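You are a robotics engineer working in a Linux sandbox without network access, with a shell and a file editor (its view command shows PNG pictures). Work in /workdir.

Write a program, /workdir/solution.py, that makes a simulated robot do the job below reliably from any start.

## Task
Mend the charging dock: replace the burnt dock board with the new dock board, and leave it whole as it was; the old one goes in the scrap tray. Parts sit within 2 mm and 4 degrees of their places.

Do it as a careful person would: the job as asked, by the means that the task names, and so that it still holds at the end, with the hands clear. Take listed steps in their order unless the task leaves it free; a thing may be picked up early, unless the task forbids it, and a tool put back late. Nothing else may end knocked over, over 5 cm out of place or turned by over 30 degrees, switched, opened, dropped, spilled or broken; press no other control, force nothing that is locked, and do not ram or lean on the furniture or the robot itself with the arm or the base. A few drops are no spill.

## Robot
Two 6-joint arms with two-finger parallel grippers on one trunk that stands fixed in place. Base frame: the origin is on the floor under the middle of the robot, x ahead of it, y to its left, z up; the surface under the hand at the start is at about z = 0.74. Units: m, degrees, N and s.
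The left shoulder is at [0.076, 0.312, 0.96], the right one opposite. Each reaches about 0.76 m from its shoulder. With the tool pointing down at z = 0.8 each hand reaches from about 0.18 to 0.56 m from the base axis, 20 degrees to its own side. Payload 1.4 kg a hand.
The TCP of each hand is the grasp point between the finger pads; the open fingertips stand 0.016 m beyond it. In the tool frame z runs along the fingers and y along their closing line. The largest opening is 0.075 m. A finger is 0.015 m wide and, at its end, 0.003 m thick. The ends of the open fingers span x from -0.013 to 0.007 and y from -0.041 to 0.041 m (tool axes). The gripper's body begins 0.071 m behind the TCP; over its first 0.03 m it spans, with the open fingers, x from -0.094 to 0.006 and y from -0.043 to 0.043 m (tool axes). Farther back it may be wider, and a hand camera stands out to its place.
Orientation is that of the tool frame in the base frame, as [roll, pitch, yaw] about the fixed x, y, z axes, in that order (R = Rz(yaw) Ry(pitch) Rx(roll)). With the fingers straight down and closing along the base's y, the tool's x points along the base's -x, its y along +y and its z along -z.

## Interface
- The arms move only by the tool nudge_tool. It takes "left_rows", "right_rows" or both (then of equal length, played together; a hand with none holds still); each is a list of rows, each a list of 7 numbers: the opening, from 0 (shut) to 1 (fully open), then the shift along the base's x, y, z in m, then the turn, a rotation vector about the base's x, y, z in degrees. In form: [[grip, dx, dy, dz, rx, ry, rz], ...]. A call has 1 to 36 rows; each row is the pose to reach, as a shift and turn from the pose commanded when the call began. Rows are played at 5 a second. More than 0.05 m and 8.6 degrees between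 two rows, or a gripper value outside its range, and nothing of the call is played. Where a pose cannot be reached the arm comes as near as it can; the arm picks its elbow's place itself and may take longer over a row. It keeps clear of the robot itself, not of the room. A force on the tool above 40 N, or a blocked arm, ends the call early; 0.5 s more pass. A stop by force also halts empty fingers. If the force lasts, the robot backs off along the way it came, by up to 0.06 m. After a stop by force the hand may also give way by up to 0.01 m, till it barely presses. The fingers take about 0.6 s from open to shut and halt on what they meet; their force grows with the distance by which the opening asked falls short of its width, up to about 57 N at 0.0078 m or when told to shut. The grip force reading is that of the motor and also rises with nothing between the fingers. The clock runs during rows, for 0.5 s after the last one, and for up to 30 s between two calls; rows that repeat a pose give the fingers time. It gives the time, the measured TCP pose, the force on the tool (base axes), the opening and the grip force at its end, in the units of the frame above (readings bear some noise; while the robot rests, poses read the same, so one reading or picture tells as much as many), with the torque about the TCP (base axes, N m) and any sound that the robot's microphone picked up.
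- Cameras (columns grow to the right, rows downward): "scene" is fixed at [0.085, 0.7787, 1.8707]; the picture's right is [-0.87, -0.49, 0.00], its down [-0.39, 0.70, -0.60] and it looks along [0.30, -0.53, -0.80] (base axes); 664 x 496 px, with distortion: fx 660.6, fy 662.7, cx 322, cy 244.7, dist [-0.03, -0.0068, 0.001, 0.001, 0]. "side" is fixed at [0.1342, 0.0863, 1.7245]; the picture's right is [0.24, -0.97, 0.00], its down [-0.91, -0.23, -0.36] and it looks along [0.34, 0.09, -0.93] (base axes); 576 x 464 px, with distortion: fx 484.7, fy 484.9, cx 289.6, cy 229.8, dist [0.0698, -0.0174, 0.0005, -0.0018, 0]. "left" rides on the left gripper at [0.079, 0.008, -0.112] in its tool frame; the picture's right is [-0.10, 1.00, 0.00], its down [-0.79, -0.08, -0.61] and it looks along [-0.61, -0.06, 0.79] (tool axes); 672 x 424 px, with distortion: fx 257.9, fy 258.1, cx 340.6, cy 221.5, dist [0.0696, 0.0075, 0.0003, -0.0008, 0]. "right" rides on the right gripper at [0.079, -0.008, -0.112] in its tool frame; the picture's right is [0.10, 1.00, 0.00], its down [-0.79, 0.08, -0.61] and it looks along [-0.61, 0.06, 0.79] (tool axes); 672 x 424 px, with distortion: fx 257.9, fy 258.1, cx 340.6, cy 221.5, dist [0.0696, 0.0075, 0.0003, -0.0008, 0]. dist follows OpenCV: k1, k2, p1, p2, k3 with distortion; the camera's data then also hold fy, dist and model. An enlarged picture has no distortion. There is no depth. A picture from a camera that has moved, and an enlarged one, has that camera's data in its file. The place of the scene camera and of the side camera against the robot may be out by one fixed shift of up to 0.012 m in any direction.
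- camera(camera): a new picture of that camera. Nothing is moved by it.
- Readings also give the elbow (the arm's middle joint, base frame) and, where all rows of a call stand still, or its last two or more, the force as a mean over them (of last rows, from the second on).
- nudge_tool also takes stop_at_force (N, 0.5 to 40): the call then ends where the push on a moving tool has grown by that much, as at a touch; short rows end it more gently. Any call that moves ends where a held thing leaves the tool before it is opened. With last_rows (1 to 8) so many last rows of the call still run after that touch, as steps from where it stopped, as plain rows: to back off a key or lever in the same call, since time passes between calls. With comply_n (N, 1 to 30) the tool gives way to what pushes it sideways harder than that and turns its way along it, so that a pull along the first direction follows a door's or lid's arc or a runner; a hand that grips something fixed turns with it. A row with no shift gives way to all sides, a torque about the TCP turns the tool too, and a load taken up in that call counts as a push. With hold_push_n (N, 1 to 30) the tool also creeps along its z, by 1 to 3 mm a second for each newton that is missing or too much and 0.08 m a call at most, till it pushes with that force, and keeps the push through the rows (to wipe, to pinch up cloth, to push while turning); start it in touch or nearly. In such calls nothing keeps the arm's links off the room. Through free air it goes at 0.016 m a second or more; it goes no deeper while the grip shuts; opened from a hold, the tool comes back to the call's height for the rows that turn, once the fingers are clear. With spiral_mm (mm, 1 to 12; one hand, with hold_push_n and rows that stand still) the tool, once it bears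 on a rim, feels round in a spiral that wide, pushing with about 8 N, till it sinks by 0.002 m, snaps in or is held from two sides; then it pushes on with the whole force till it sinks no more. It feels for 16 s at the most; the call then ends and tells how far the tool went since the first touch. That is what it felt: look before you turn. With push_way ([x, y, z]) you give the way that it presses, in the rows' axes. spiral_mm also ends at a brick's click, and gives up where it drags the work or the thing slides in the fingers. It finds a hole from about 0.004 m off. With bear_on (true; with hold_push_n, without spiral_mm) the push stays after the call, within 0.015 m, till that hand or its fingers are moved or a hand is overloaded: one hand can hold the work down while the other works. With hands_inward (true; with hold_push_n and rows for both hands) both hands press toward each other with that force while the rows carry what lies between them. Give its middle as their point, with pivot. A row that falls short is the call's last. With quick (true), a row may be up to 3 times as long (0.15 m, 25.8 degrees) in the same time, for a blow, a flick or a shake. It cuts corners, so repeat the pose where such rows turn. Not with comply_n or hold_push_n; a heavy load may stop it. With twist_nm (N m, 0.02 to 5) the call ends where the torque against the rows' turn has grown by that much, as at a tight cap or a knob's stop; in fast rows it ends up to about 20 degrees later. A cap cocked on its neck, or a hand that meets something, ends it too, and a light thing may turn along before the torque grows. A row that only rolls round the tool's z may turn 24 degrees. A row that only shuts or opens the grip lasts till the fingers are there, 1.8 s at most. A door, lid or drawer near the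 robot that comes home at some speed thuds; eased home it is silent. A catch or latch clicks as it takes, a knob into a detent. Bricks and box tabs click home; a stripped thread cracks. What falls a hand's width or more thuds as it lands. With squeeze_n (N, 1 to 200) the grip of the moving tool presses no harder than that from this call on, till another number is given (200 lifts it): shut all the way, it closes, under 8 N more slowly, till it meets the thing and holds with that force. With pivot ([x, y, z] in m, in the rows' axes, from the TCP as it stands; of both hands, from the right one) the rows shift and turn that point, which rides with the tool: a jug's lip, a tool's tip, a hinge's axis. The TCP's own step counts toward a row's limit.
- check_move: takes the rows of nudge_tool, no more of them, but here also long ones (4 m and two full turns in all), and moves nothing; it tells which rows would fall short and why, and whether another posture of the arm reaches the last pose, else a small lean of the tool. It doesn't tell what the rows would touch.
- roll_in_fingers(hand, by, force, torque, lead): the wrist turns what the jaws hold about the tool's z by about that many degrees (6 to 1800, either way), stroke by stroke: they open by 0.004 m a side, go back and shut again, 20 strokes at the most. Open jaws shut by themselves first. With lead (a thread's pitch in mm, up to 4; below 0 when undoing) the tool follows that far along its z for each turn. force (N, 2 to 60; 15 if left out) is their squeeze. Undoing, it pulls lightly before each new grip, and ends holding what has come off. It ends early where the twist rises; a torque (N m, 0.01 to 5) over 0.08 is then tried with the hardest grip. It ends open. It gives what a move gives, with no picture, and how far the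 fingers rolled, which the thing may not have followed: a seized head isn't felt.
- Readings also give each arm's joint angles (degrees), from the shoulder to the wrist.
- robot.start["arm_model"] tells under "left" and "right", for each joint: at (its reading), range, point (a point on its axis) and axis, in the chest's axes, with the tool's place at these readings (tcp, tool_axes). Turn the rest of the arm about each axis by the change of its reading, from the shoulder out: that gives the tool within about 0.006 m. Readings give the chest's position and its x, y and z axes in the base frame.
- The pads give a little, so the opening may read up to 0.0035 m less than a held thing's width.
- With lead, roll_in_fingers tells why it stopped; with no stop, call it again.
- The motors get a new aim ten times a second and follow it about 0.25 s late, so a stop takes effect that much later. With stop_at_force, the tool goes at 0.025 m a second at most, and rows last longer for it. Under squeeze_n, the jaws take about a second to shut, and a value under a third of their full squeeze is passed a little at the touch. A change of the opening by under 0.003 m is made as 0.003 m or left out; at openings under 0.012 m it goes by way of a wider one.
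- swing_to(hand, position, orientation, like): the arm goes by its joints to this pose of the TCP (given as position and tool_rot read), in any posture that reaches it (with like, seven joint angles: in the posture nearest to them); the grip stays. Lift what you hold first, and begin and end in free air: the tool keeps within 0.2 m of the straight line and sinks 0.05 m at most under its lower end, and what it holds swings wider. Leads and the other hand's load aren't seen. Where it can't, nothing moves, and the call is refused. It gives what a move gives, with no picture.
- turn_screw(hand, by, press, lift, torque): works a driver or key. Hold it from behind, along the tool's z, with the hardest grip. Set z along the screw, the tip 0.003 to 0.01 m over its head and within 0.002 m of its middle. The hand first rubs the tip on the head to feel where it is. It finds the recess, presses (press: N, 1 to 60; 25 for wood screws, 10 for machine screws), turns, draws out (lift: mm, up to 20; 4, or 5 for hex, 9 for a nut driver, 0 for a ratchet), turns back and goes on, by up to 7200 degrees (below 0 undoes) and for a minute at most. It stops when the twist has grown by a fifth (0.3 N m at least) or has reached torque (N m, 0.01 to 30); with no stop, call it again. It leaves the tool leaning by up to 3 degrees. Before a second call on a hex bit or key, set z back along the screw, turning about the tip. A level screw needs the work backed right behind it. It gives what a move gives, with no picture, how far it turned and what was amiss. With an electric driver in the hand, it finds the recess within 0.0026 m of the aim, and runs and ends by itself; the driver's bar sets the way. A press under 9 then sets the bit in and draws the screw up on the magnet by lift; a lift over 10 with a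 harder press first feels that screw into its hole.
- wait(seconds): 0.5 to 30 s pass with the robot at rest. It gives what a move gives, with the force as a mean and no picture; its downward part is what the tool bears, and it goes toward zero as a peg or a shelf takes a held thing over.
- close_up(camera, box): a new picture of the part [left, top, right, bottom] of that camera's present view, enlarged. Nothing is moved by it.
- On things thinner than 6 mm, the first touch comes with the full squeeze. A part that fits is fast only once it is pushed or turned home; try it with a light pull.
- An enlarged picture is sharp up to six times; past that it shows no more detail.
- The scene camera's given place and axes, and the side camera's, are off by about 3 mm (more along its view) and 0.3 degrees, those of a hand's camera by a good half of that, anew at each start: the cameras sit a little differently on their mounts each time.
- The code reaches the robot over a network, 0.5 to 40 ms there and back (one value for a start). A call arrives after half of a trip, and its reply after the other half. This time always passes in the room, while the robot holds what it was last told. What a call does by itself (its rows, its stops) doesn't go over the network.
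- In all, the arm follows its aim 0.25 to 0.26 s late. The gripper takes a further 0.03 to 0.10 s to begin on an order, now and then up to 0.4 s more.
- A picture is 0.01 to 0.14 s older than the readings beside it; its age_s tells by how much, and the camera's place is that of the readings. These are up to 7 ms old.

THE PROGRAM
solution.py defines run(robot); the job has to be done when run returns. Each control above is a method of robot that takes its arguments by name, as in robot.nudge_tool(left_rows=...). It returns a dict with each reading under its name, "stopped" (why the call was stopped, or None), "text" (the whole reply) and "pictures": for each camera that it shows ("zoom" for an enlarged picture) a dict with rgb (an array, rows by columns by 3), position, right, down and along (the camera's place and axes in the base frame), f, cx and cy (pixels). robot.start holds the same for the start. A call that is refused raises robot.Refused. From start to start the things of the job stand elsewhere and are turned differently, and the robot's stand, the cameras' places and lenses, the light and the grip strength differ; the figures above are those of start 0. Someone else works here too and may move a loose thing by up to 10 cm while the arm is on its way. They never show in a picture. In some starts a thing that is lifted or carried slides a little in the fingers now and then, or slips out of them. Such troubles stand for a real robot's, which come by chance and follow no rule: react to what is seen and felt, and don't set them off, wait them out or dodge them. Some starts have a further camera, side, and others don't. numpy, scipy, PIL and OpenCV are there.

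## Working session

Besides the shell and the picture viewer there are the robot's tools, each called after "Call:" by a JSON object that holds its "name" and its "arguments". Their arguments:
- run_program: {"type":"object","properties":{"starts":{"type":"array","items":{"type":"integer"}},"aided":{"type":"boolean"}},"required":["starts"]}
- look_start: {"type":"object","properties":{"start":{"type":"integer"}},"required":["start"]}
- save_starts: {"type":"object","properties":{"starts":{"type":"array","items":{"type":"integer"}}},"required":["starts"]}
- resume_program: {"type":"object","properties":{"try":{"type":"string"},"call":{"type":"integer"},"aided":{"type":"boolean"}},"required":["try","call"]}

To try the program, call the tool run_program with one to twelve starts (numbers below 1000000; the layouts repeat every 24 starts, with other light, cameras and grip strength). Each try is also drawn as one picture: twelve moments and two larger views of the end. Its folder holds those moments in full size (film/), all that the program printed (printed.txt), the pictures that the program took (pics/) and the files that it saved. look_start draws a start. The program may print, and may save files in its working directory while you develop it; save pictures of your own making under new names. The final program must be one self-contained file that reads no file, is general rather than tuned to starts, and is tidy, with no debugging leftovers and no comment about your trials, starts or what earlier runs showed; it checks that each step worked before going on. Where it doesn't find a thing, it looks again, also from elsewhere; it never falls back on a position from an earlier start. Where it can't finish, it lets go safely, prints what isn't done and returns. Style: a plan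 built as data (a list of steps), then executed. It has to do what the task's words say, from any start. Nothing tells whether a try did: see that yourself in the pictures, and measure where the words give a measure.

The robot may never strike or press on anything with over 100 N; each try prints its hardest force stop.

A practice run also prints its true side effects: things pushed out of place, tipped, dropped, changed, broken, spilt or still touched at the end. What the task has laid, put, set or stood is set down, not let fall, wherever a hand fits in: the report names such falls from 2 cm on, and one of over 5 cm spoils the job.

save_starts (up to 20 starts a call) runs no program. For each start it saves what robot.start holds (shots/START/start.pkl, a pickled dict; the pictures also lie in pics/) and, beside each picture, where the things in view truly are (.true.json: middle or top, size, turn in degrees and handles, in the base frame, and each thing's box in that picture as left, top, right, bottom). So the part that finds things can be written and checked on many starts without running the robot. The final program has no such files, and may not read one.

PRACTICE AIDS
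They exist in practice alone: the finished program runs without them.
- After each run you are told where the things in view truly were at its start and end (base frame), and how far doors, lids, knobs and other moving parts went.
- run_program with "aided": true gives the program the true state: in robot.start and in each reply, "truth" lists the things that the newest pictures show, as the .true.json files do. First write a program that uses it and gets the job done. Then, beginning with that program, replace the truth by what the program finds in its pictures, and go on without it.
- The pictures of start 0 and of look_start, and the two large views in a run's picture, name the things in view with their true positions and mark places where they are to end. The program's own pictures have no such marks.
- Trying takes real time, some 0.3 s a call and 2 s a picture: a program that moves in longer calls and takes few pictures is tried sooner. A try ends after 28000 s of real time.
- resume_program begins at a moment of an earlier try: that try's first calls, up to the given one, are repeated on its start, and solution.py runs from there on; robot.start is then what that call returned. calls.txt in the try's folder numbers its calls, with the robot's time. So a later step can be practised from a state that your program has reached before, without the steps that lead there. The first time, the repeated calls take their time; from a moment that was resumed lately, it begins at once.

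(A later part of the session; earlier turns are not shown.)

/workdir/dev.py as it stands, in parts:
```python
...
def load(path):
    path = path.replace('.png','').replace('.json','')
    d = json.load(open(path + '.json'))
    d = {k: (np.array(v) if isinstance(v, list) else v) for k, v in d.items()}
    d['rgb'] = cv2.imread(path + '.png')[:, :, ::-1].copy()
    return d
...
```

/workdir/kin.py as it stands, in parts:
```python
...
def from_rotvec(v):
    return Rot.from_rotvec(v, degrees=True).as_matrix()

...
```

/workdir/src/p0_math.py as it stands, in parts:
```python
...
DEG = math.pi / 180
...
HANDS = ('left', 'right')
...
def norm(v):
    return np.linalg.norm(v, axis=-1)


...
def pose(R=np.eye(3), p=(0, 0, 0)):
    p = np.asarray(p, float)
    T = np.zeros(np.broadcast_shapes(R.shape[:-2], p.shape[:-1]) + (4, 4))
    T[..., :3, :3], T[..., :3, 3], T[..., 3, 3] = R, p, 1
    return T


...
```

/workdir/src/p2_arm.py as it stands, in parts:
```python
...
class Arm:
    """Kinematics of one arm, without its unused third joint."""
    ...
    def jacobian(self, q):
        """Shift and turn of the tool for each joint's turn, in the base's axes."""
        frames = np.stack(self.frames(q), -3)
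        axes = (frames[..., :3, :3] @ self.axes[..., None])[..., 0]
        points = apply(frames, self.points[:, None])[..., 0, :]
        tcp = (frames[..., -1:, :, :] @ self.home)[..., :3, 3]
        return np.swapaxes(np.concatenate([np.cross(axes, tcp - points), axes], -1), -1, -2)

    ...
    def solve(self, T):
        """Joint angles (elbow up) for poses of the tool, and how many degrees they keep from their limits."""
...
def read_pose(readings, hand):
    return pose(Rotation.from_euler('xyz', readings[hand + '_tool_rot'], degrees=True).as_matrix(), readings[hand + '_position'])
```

Call:
{"name": "run_program", "arguments": {"starts": [11,4]}}

```text
start 11: the program ran to its end; ended at 160 s after 171 calls; force stops 0; side effects: none; picture: runs/015_start11/film.png
truly, at the start (base frame, m): dock base middle [0.431, 0.141, 0.75], turned -69.0 degrees; new dock board middle [0.564, 0.145, 0.754], turned 123.0 degrees; dock cover middle [0.431, 0.141, 0.781], turned -69.0 degrees; burnt dock board middle [0.431, 0.141, 0.759], turned -69.0 degrees; dock scrap top [0.525, -0.22, 0.744], turned -93.0 degrees; rubber stamp middle [0.325, 0.05, 0.779], turned -86.0 degrees; board rest middle [0.505, 0.27, 0.747], turned -86.0 degrees; scrap tray middle [0.525, -0.22, 0.754], turned -93.0 degrees
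truly, at the end (base frame, m): dock base middle [0.431, 0.141, 0.75], turned -69.0 degrees; new dock board middle [0.564, 0.145, 0.754], turned 123.0 degrees; dock cover middle [0.431, 0.141, 0.781], turned -69.0 degrees; burnt dock board middle [0.431, 0.141, 0.759], turned -69.0 degrees; dock scrap top [0.525, -0.22, 0.744], turned -93.0 degrees; board rest middle [0.505, 0.27, 0.747], turned -86.0 degrees; rubber stamp middle [0.325, 0.05, 0.779], turned -86.0 degrees; scrap tray middle [0.525, -0.22, 0.754], turned -93.0 degrees; leaflet middle [0.785, -0.076, 0.873], turned -89.0 degrees
clock: 160.0
left_position: [0.4118, 0.2033, 0.8749]
left_tool_rot: [176.4, 0.3, -166.7]
left_wrist_force: [-0.3, 0.1, -0.7]
left_mean force: [0.36, 0.01, -0.11]
left_ft_torque: [0.01, 0.01, -0.02]
left_grip_width: 0.0751
left_grasp_force: 0.0
left_joint angles: [13.8, 33.5, 0.0, 85.2, 62.7, 93.4, 27.2]
left_elbow: [0.221, 0.261, 1.1799]
right_position: [0.3523, -0.2008, 0.8597]
right_tool_rot: [175.5, 16.2, 164.0]
right_wrist_force: [1.0, -0.1, 0.1]
right_mean force: [0.07, 0.32, -0.18]
right_ft_torque: [0.01, 0.02, 0.01]
right_grip_width: 0.0751
right_grasp_force: 0.0
right_joint angles: [17.1, 7.7, 0.0, 124.3, 32.0, 94.9, 31.8]
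right_elbow: [0.1129, -0.2841, 1.2219]
left joints allow a turn about the tool's z of: [150.0, -90.0]
right joints allow a turn about the tool's z of: [90.0, -160.0]
chest position: [-0.0001, 0.0, 0.9599]
chest axes: [[1.0, 0.0, 0.0], [0.0, 1.0, 0.0], [0.0, 0.0, 1.0]]

start 4: the program ran to its end; ended at 163 s after 171 calls; force stops 0; side effects: none; picture: runs/015_start4/film.png
truly, at the start (base frame, m): dock base middle [0.427, 0.087, 0.75], turned -102.0 degrees; new dock board middle [0.549, 0.156, 0.754], turned -76.0 degrees; dock cover middle [0.427, 0.087, 0.781], turned -102.0 degrees; burnt dock board middle [0.427, 0.087, 0.759], turned -102.0 degrees; dock scrap top [0.525, -0.12, 0.744], turned -93.0 degrees; rubber stamp middle [0.325, 0.15, 0.779], turned -86.0 degrees; board rest middle [0.505, 0.37, 0.747], turned -86.0 degrees; scrap tray middle [0.525, -0.12, 0.754], turned -93.0 degrees
truly, at the end (base frame, m): dock base middle [0.427, 0.087, 0.75], turned -102.0 degrees; new dock board middle [0.549, 0.156, 0.754], turned -76.0 degrees; dock cover middle [0.427, 0.087, 0.781], turned -102.0 degrees; burnt dock board middle [0.427, 0.087, 0.759], turned -102.0 degrees; dock scrap top [0.525, -0.12, 0.744], turned -93.0 degrees; rubber stamp middle [0.325, 0.15, 0.779], turned -86.0 degrees; scrap tray middle [0.525, -0.12, 0.754], turned -93.0 degrees; board rest middle [0.505, 0.37, 0.747], turned -86.0 degrees; leaflet middle [0.783, 0.264, 0.873], turned -94.0 degrees
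clock: 162.7
left_position: [0.4111, 0.2036, 0.8758]
left_tool_rot: [176.2, 0.4, -167.0]
left_wrist_force: [0.4, -0.2, 0.8]
left_mean force: [-0.17, 0.0, -0.17]
left_ft_torque: [0.02, 0.03, 0.0]
left_grip_width: 0.0751
left_grasp_force: 0.1
left_joint angles: [13.9, 33.4, 0.0, 85.2, 62.8, 93.5, 26.9]
left_elbow: [0.2199, 0.2599, 1.1799]
right_position: [0.3527, -0.2004, 0.8603]
right_tool_rot: [175.6, 16.5, 164.0]
right_wrist_force: [0.6, 0.4, -0.8]
right_mean force: [0.46, 0.49, 0.09]
right_ft_torque: [0.0, 0.01, -0.03]
right_grip_width: 0.0751
right_grasp_force: 0.0
right_joint angles: [17.3, 7.5, 0.0, 124.4, 31.8, 95.2, 31.9]
right_elbow: [0.112, -0.2841, 1.2219]
left joints allow a turn about the tool's z of: [150.0, -90.0]
right joints allow a turn about the tool's z of: [90.0, -160.0]
chest position: [-0.0001, 0.0002, 0.9601]
chest axes: [[1.0, 0.0, 0.0], [0.0, 1.0, 0.0], [0.0, 0.0, 1.0]]
```

```bash
cd /workdir && cat > t8.py <<'EOF'
import pickle,glob
for f in sorted(glob.glob('src/p[02]*.py')): exec(open(f).read())
np.set_printoptions(precision=3,suppress=True,linewidth=200)
import matplotlib
EOF
python3 t8.py; cat > t8.py <<'EOF'
import pickle,glob
for f in sorted(glob.glob('src/p[02]*.py')): exec(open(f).read())
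np.set_printoptions(precision=3,suppress=True,linewidth=200)
img=np.full((6*160,4*330,3),255,np.uint8); col=0; data={}
for s in (11,4):
  st=pickle.load(open(f'shots/{s}/start.pkl','rb')); log=pickle.load(open(f'runs/015_start{s}/log.pkl','rb'))
  for h in HANDS:
    a=Arm(st,h); C=read_pose(st,h); qc=[];q=[];F=[]
    for rows,r in log:
        x=np.array(rows[h+'_rows'][-1]); C=pose(Rotation.from_rotvec(x[4:]*DEG).as_matrix()@C[:3,:3],C[:3,3]+x[1:4])
        qc.append(a.solve(C)[0]); q.append(a.solve(read_pose(r,h))[0]); F.append(np.r_[r[h+'_wrist_force'],r[h+'_ft_torque']])
    qc=np.array(qc)/DEG;q=np.array(q)/DEG; lead=qc-q; data[s,h]=(qc,q)
    est=-np.einsum('ni,nij->nj',np.array(F),a.jacobian(q*DEG))/a.STIFFNESS/DEG
    print(s,h,'lead mean',lead.mean(0),'sd',lead.std(0),'est sd',est.std(0),'corr',np.array([np.corrcoef(lead[:,j],est[:,j])[0,1] for j in range(6)]))
    for j in range(6):
        L=lead[:,j]-np.median(lead[:,j]); dq=np.diff(q[:,j]); sc=60 if j>2 else 150
        y0=j*160+80;x0=col*330+165
        cv2.line(img,(x0-160,y0),(x0+160,y0),(200,200,200)); cv2.line(img,(x0,y0-78),(x0,y0+78),(200,200,200))
        for i in range(len(dq)):
            cv2.circle(img,(int(x0+np.clip(dq[i]*60,-160,160)),int(y0-np.clip(L[i+1]*sc,-78,78))),2,(255,0,0) if i<90 else (0,0,255),-1)
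    col+=1
cv2.imwrite('v/a.png',img); pickle.dump(data,open('play.pkl','wb'))
EOF
python3 t8.py
```

```text
11 left lead mean [ 0.041 -0.016 -0.074  0.01  -0.021  0.017] sd [0.17  0.365 0.363 0.285 0.223 0.212] est sd [0.14  0.164 0.298 1.691 0.489 0.246] corr [ 0.159 -0.287  0.506 -0.468 -0.013  0.203]
11 right lead mean [ 0.033  0.096 -0.161  0.004  0.085  0.027] sd [0.178 0.294 0.316 0.299 0.247 0.237] est sd [0.118 0.133 0.228 1.08  0.502 0.206] corr [ 0.027 -0.003  0.314 -0.193 -0.034  0.196]
4 left lead mean [ 0.069  0.059 -0.267  0.142 -0.032  0.064] sd [0.159 0.422 0.391 0.306 0.248 0.234] est sd [0.144 0.176 0.289 1.568 0.509 0.221] corr [ 0.039 -0.337  0.473 -0.302 -0.016  0.263]
4 right lead mean [-0.075  0.18  -0.231 -0.004 -0.059 -0.02 ] sd [0.196 0.314 0.339 0.293 0.263 0.288] est sd [0.112 0.135 0.247 1.161 0.491 0.207] corr [ 0.205 -0.107  0.387 -0.213 -0.172  0.238]Traceback (most recent call last):
  File "/workdir/t8.py", line 4, in <module>
    import matplotlib
ModuleNotFoundError: No module named 'matplotlib'
```

View /workdir/v/a.png

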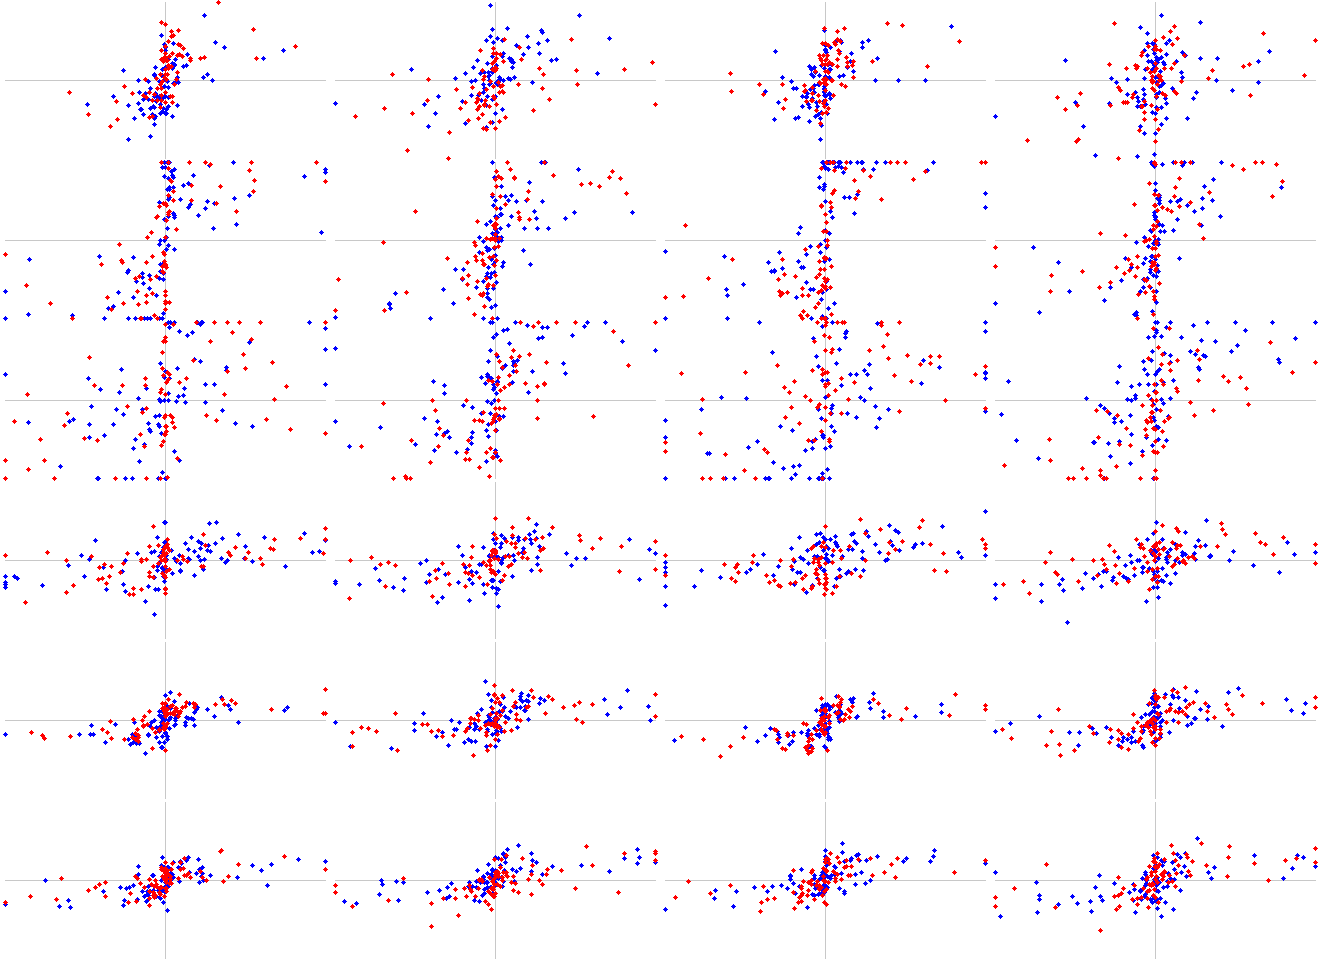

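```bash
cd /workdir && cat > t9.py <<'EOF'
import pickle,numpy as np,cv2
from scipy.optimize import least_squares
np.set_printoptions(precision=2,suppress=True,linewidth=200)
d=pickle.load(open('play.pkl','rb'))
qc,q=d[11,'left']
print('zero cmd moves'); print(np.diff(q,axis=0)[9::10][:17])
img=np.full((6*170,1300,3),255,np.uint8)
for j in range(6):
    for arr,c in ((qc,(0,0,255)),(q,(255,0,0))):
        v=arr[60:125,j]-qc[60:125,j].mean(); sc=75/np.abs(qc[60:125,j]-qc[60:125,j].mean()).max()
        cv2.polylines(img,[np.c_[np.arange(65)*20,j*170+85-v*sc].astype(np.int32)],False,c,1,cv2.LINE_AA)
cv2.imwrite('v/a.png',img)
for k,(qc,q) in d.items():
    out=[]
    for j in range(6):
        def res(p):
            L=qc[1:,j]-q[:-1,j]-p[0]
            return np.sign(L)*np.maximum(np.abs(L)-p[1],0)*p[2]-np.diff(q[:,j])
        s=least_squares(res,[0,.2,1],loss='soft_l1',f_scale=.1); out.append([*s.x,res(s.x).std()])
    print(k);print(np.array(out).T)
EOF
python3 t9.py
```

```text
zero cmd moves
[[-0.05  0.03 -0.09  0.02 -0.09 -0.05]
 [-0.05 -0.09  0.08 -0.03 -0.09 -0.05]
 [-0.16  0.03 -0.07 -0.1  -0.03  0.05]
 [ 0.04 -0.02  0.    0.01  0.    0.04]
 [-0.1  -0.01 -0.04 -0.02 -0.09 -0.11]
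 [ 0.   -0.01 -0.01  0.02  0.    0.  ]
 [ 0.    0.    0.    0.    0.    0.  ]
 [-0.02 -0.07  0.07 -0.05 -0.09  0.09]
 [-0.05  0.07 -0.1   0.11 -0.05 -0.05]
 [ 0.    0.    0.    0.    0.    0.  ]
 [ 0.    0.    0.    0.    0.    0.  ]
 [ 0.    0.    0.    0.    0.    0.  ]
 [ 0.02  0.01 -0.02  0.01 -0.   -0.08]
 [ 0.    0.    0.    0.    0.    0.  ]
 [ 0.    0.    0.    0.    0.    0.  ]
 [-0.01 -0.01  0.01 -0.    0.   -0.01]
 [ 0.01  0.01 -0.01  0.   -0.    0.01]]
(11, 'left')
[[ 0.04 -0.01 -0.05 -0.01 -0.03  0.02]
 [ 0.14  0.38  0.22  0.18  0.2   0.16]
 [ 0.94  0.98  0.94  0.96  0.97  0.94]
 [ 0.09  0.14  0.24  0.2   0.11  0.12]]
(11, 'right')
[[ 0.05  0.1  -0.16  0.    0.11  0.03]
 [ 0.14  0.25  0.22  0.26  0.22  0.13]
 [ 0.97  0.93  0.9   0.98  0.99  0.93]
 [ 0.12  0.14  0.17  0.19  0.15  0.15]]
(4, 'left')
[[ 0.08  0.09 -0.29  0.14 -0.05  0.09]
 [ 0.14  0.42  0.32  0.26  0.23  0.18]
 [ 0.99  0.98  1.    1.    0.98  0.93]
 [ 0.1   0.16  0.26  0.2   0.11  0.13]]
(4, 'right')
[[-0.08  0.18 -0.23 -0.02 -0.07 -0.02]
 [ 0.14  0.29  0.21  0.17  0.26  0.26]
 [ 0.98  0.96  0.91  0.93  1.    0.97]
 [ 0.14  0.15  0.2   0.19  0.14  0.16]]
```

View /workdir/v/a.png

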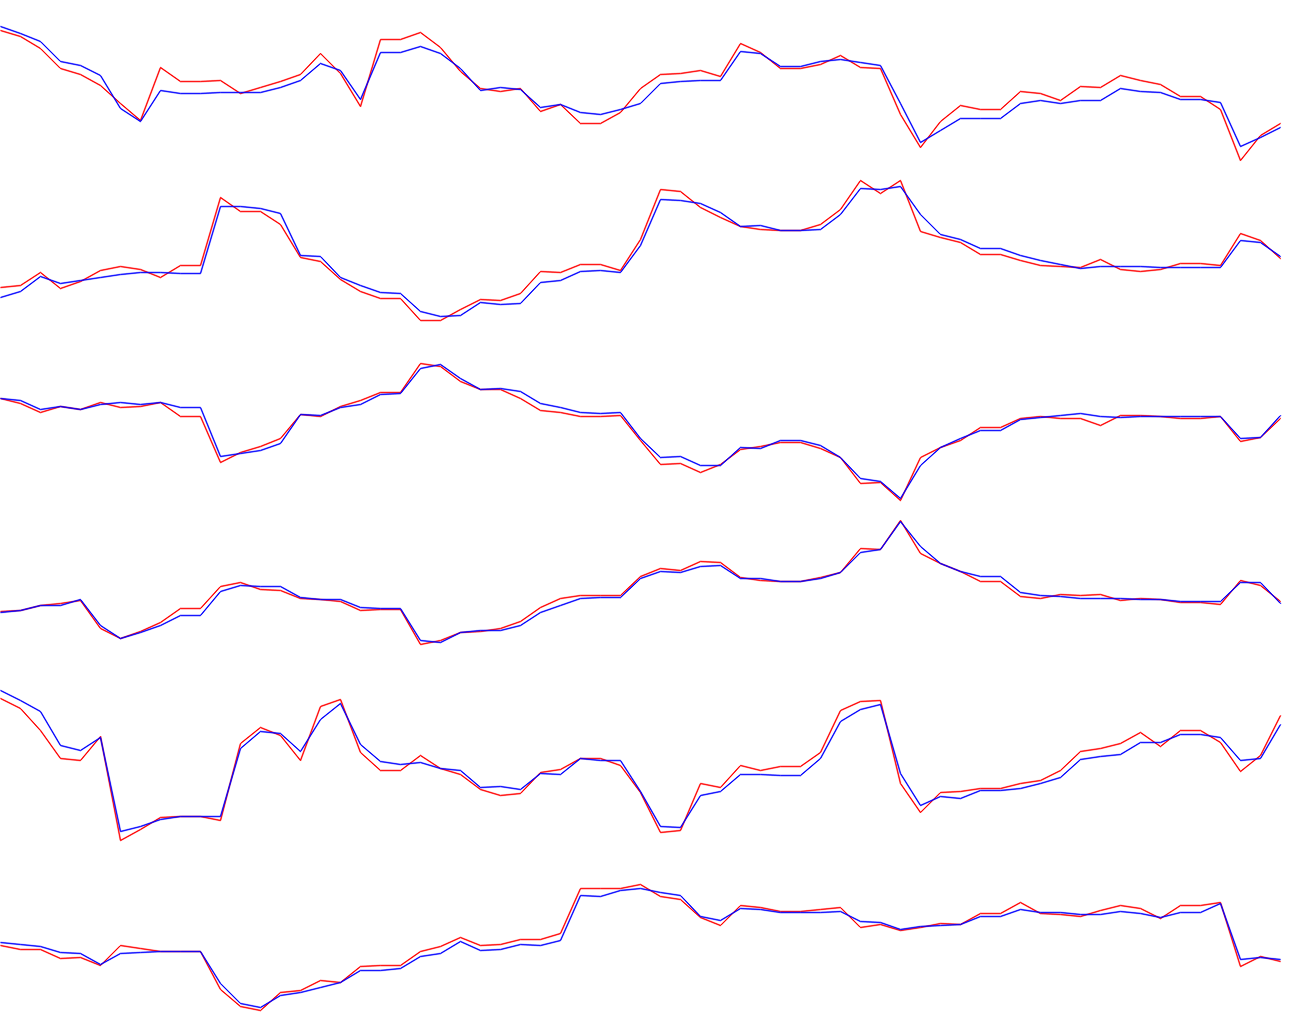

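```bash
cd /workdir && cat > t9.py <<'EOF'
import pickle,numpy as np,cv2,glob
for f in sorted(glob.glob('src/p[02]*.py')): exec(open(f).read())
from scipy.optimize import least_squares
np.set_printoptions(precision=2,suppress=True,linewidth=200)
d=pickle.load(open('play.pkl','rb')); R={}
for k,(qc,q) in d.items():
    out=[]
    for j in range(6):
        def res(p):
            L=qc[1:,j]-q[:-1,j]-p[0]
            return np.sign(L)*np.maximum(np.abs(L)-p[1],0)-np.diff(q[:,j])
        s=least_squares(res,[0,.2],loss='soft_l1',f_scale=.1); out.append(res(s.x))
    R[k]=np.array(out).T
for h in HANDS:
    print(h,'between starts',np.array([np.corrcoef(R[11,h][:,j],R[4,h][:,j])[0,1] for j in range(6)]))
    r=R[11,h]; print('auto',np.array([np.corrcoef(r[1:,j],r[:-1,j])[0,1] for j in range(6)])); print(np.corrcoef(r.T))
    st=pickle.load(open('shots/11/start.pkl','rb')); a=Arm(st,h); qc,q=d[11,h]
    e=np.einsum('nij,nj->ni',a.jacobian(q[1:]*DEG),r*DEG); print('cart sd',e.std(0)*[1e3,1e3,1e3,57,57,57])
    log=pickle.load(open('runs/015_start11/log.pkl','rb'))
    ja=np.array([np.delete(x[h+'_joint angles'],2) for _,x in log]); print('joint read - solved sd',(ja-q).std(0),(ja-q).mean(0))
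    P=np.array([x[h+'_position'] for _,x in log]); print(np.diff(P,axis=0)[9::10].T*1000)
EOF
python3 t9.py
```

```text
left between starts [-0.09  0.14  0.19  0.14  0.06  0.17]
auto [ 0.32  0.15  0.21  0.2  -0.04  0.07]
[[ 1.    0.09 -0.01  0.    0.27  0.33]
 [ 0.09  1.   -0.79  0.62  0.11  0.01]
 [-0.01 -0.79  1.   -0.84 -0.05  0.05]
 [ 0.    0.62 -0.84  1.    0.07 -0.04]
 [ 0.27  0.11 -0.05  0.07  1.    0.24]
 [ 0.33  0.01  0.05 -0.04  0.24  1.  ]]
cart sd [0.66 0.63 0.63 0.12 0.13 0.13]
joint read - solved sd [0.03 0.05 0.06 0.06 0.04 0.04] [ 0.01 -0.01  0.04 -0.03 -0.    0.  ]
[[ 0.4 -0.1  1.  -0.1  0.4  0.   0.  -0.1  0.   0.   0.   0.   0.   0.   0.   0.   0. ]
 [ 0.   0.1  0.7 -0.3  0.4  0.   0.  -0.2  0.2  0.   0.   0.  -0.1  0.   0.   0.1 -0.1]
 [ 0.2  0.3  0.   0.1  0.2  0.1  0.   0.2  0.   0.   0.   0.   0.   0.   0.   0.   0. ]]
right between starts [0.1  0.26 0.34 0.2  0.18 0.09]
auto [0.22 0.25 0.17 0.09 0.11 0.28]
[[ 1.   -0.09  0.19 -0.07  0.67  0.47]
 [-0.09  1.   -0.63  0.18 -0.04 -0.06]
 [ 0.19 -0.63  1.   -0.58  0.01  0.14]
 [-0.07  0.18 -0.58  1.   -0.06 -0.07]
 [ 0.67 -0.04  0.01 -0.06  1.    0.37]
 [ 0.47 -0.06  0.14 -0.07  0.37  1.  ]]
cart sd [0.81 0.52 0.61 0.13 0.17 0.14]
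joint read - solved sd [0.04 0.05 0.05 0.05 0.05 0.05] [ 0.   -0.03  0.07 -0.04  0.    0.02]
[[ 0.  -0.1 -0.1  0.1  0.   0.   0.   0.  -0.1  0.1  0.1  0.   0.   0.  -0.1  0.   0.1]
 [ 0.1 -0.1  0.   0.1  0.   0.  -0.1  0.   0.   0.   0.   0.   0.   0.   0.3 -0.3 -0.1]
 [ 0.  -0.1  0.   0.2  0.1  0.1  0.   0.   0.   0.1  0.   0.   0.   0.  -0.2 -0.8  0. ]]
```

```bash
cd /workdir && cat >> t9.py <<'EOF'
rows=[]
for (s,h),r in R.items():
    st=pickle.load(open(f'shots/{s}/start.pkl','rb')); a=Arm(st,h); qc,q=d[s,h]
    e=np.einsum('nij,nj->ni',a.jacobian(q[1:]*DEG),r*DEG)*[1e3,1e3,1e3,57,57,57]
    log=pickle.load(open(f'runs/015_start{s}/log.pkl','rb'))
    m=np.array([x[h+'_rows'][-1][1:] for x,_ in log[1:]])
    rows.append(np.c_[norm(m[:,:3])*1000,norm(m[:,3:]),e])
A=np.vstack(rows)
for lo,hi in ((-1,0),(0,1),(1,1.5),(1.5,2),(2,3),(3,5),(5,8),(8,30)):
    k=(A[:,0]>lo)&(A[:,0]<=hi); print(lo,hi,k.sum(),np.sqrt((A[k,2:]**2).mean(0)))
EOF
python3 t9.py | tail -8
```

```text
-1 0 68 [0.63 0.47 0.55 0.09 0.12 0.1 ]
0 1 28 [0.64 0.45 0.51 0.11 0.16 0.12]
1 1.5 52 [0.54 0.42 0.38 0.12 0.13 0.12]
1.5 2 70 [0.61 0.59 0.68 0.13 0.13 0.15]
2 3 124 [0.68 0.58 0.66 0.11 0.14 0.13]
3 5 158 [0.92 0.66 0.81 0.12 0.19 0.13]
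5 8 98 [0.84 0.71 0.7  0.13 0.16 0.15]
8 30 82 [0.81 0.79 0.84 0.13 0.14 0.15]
```

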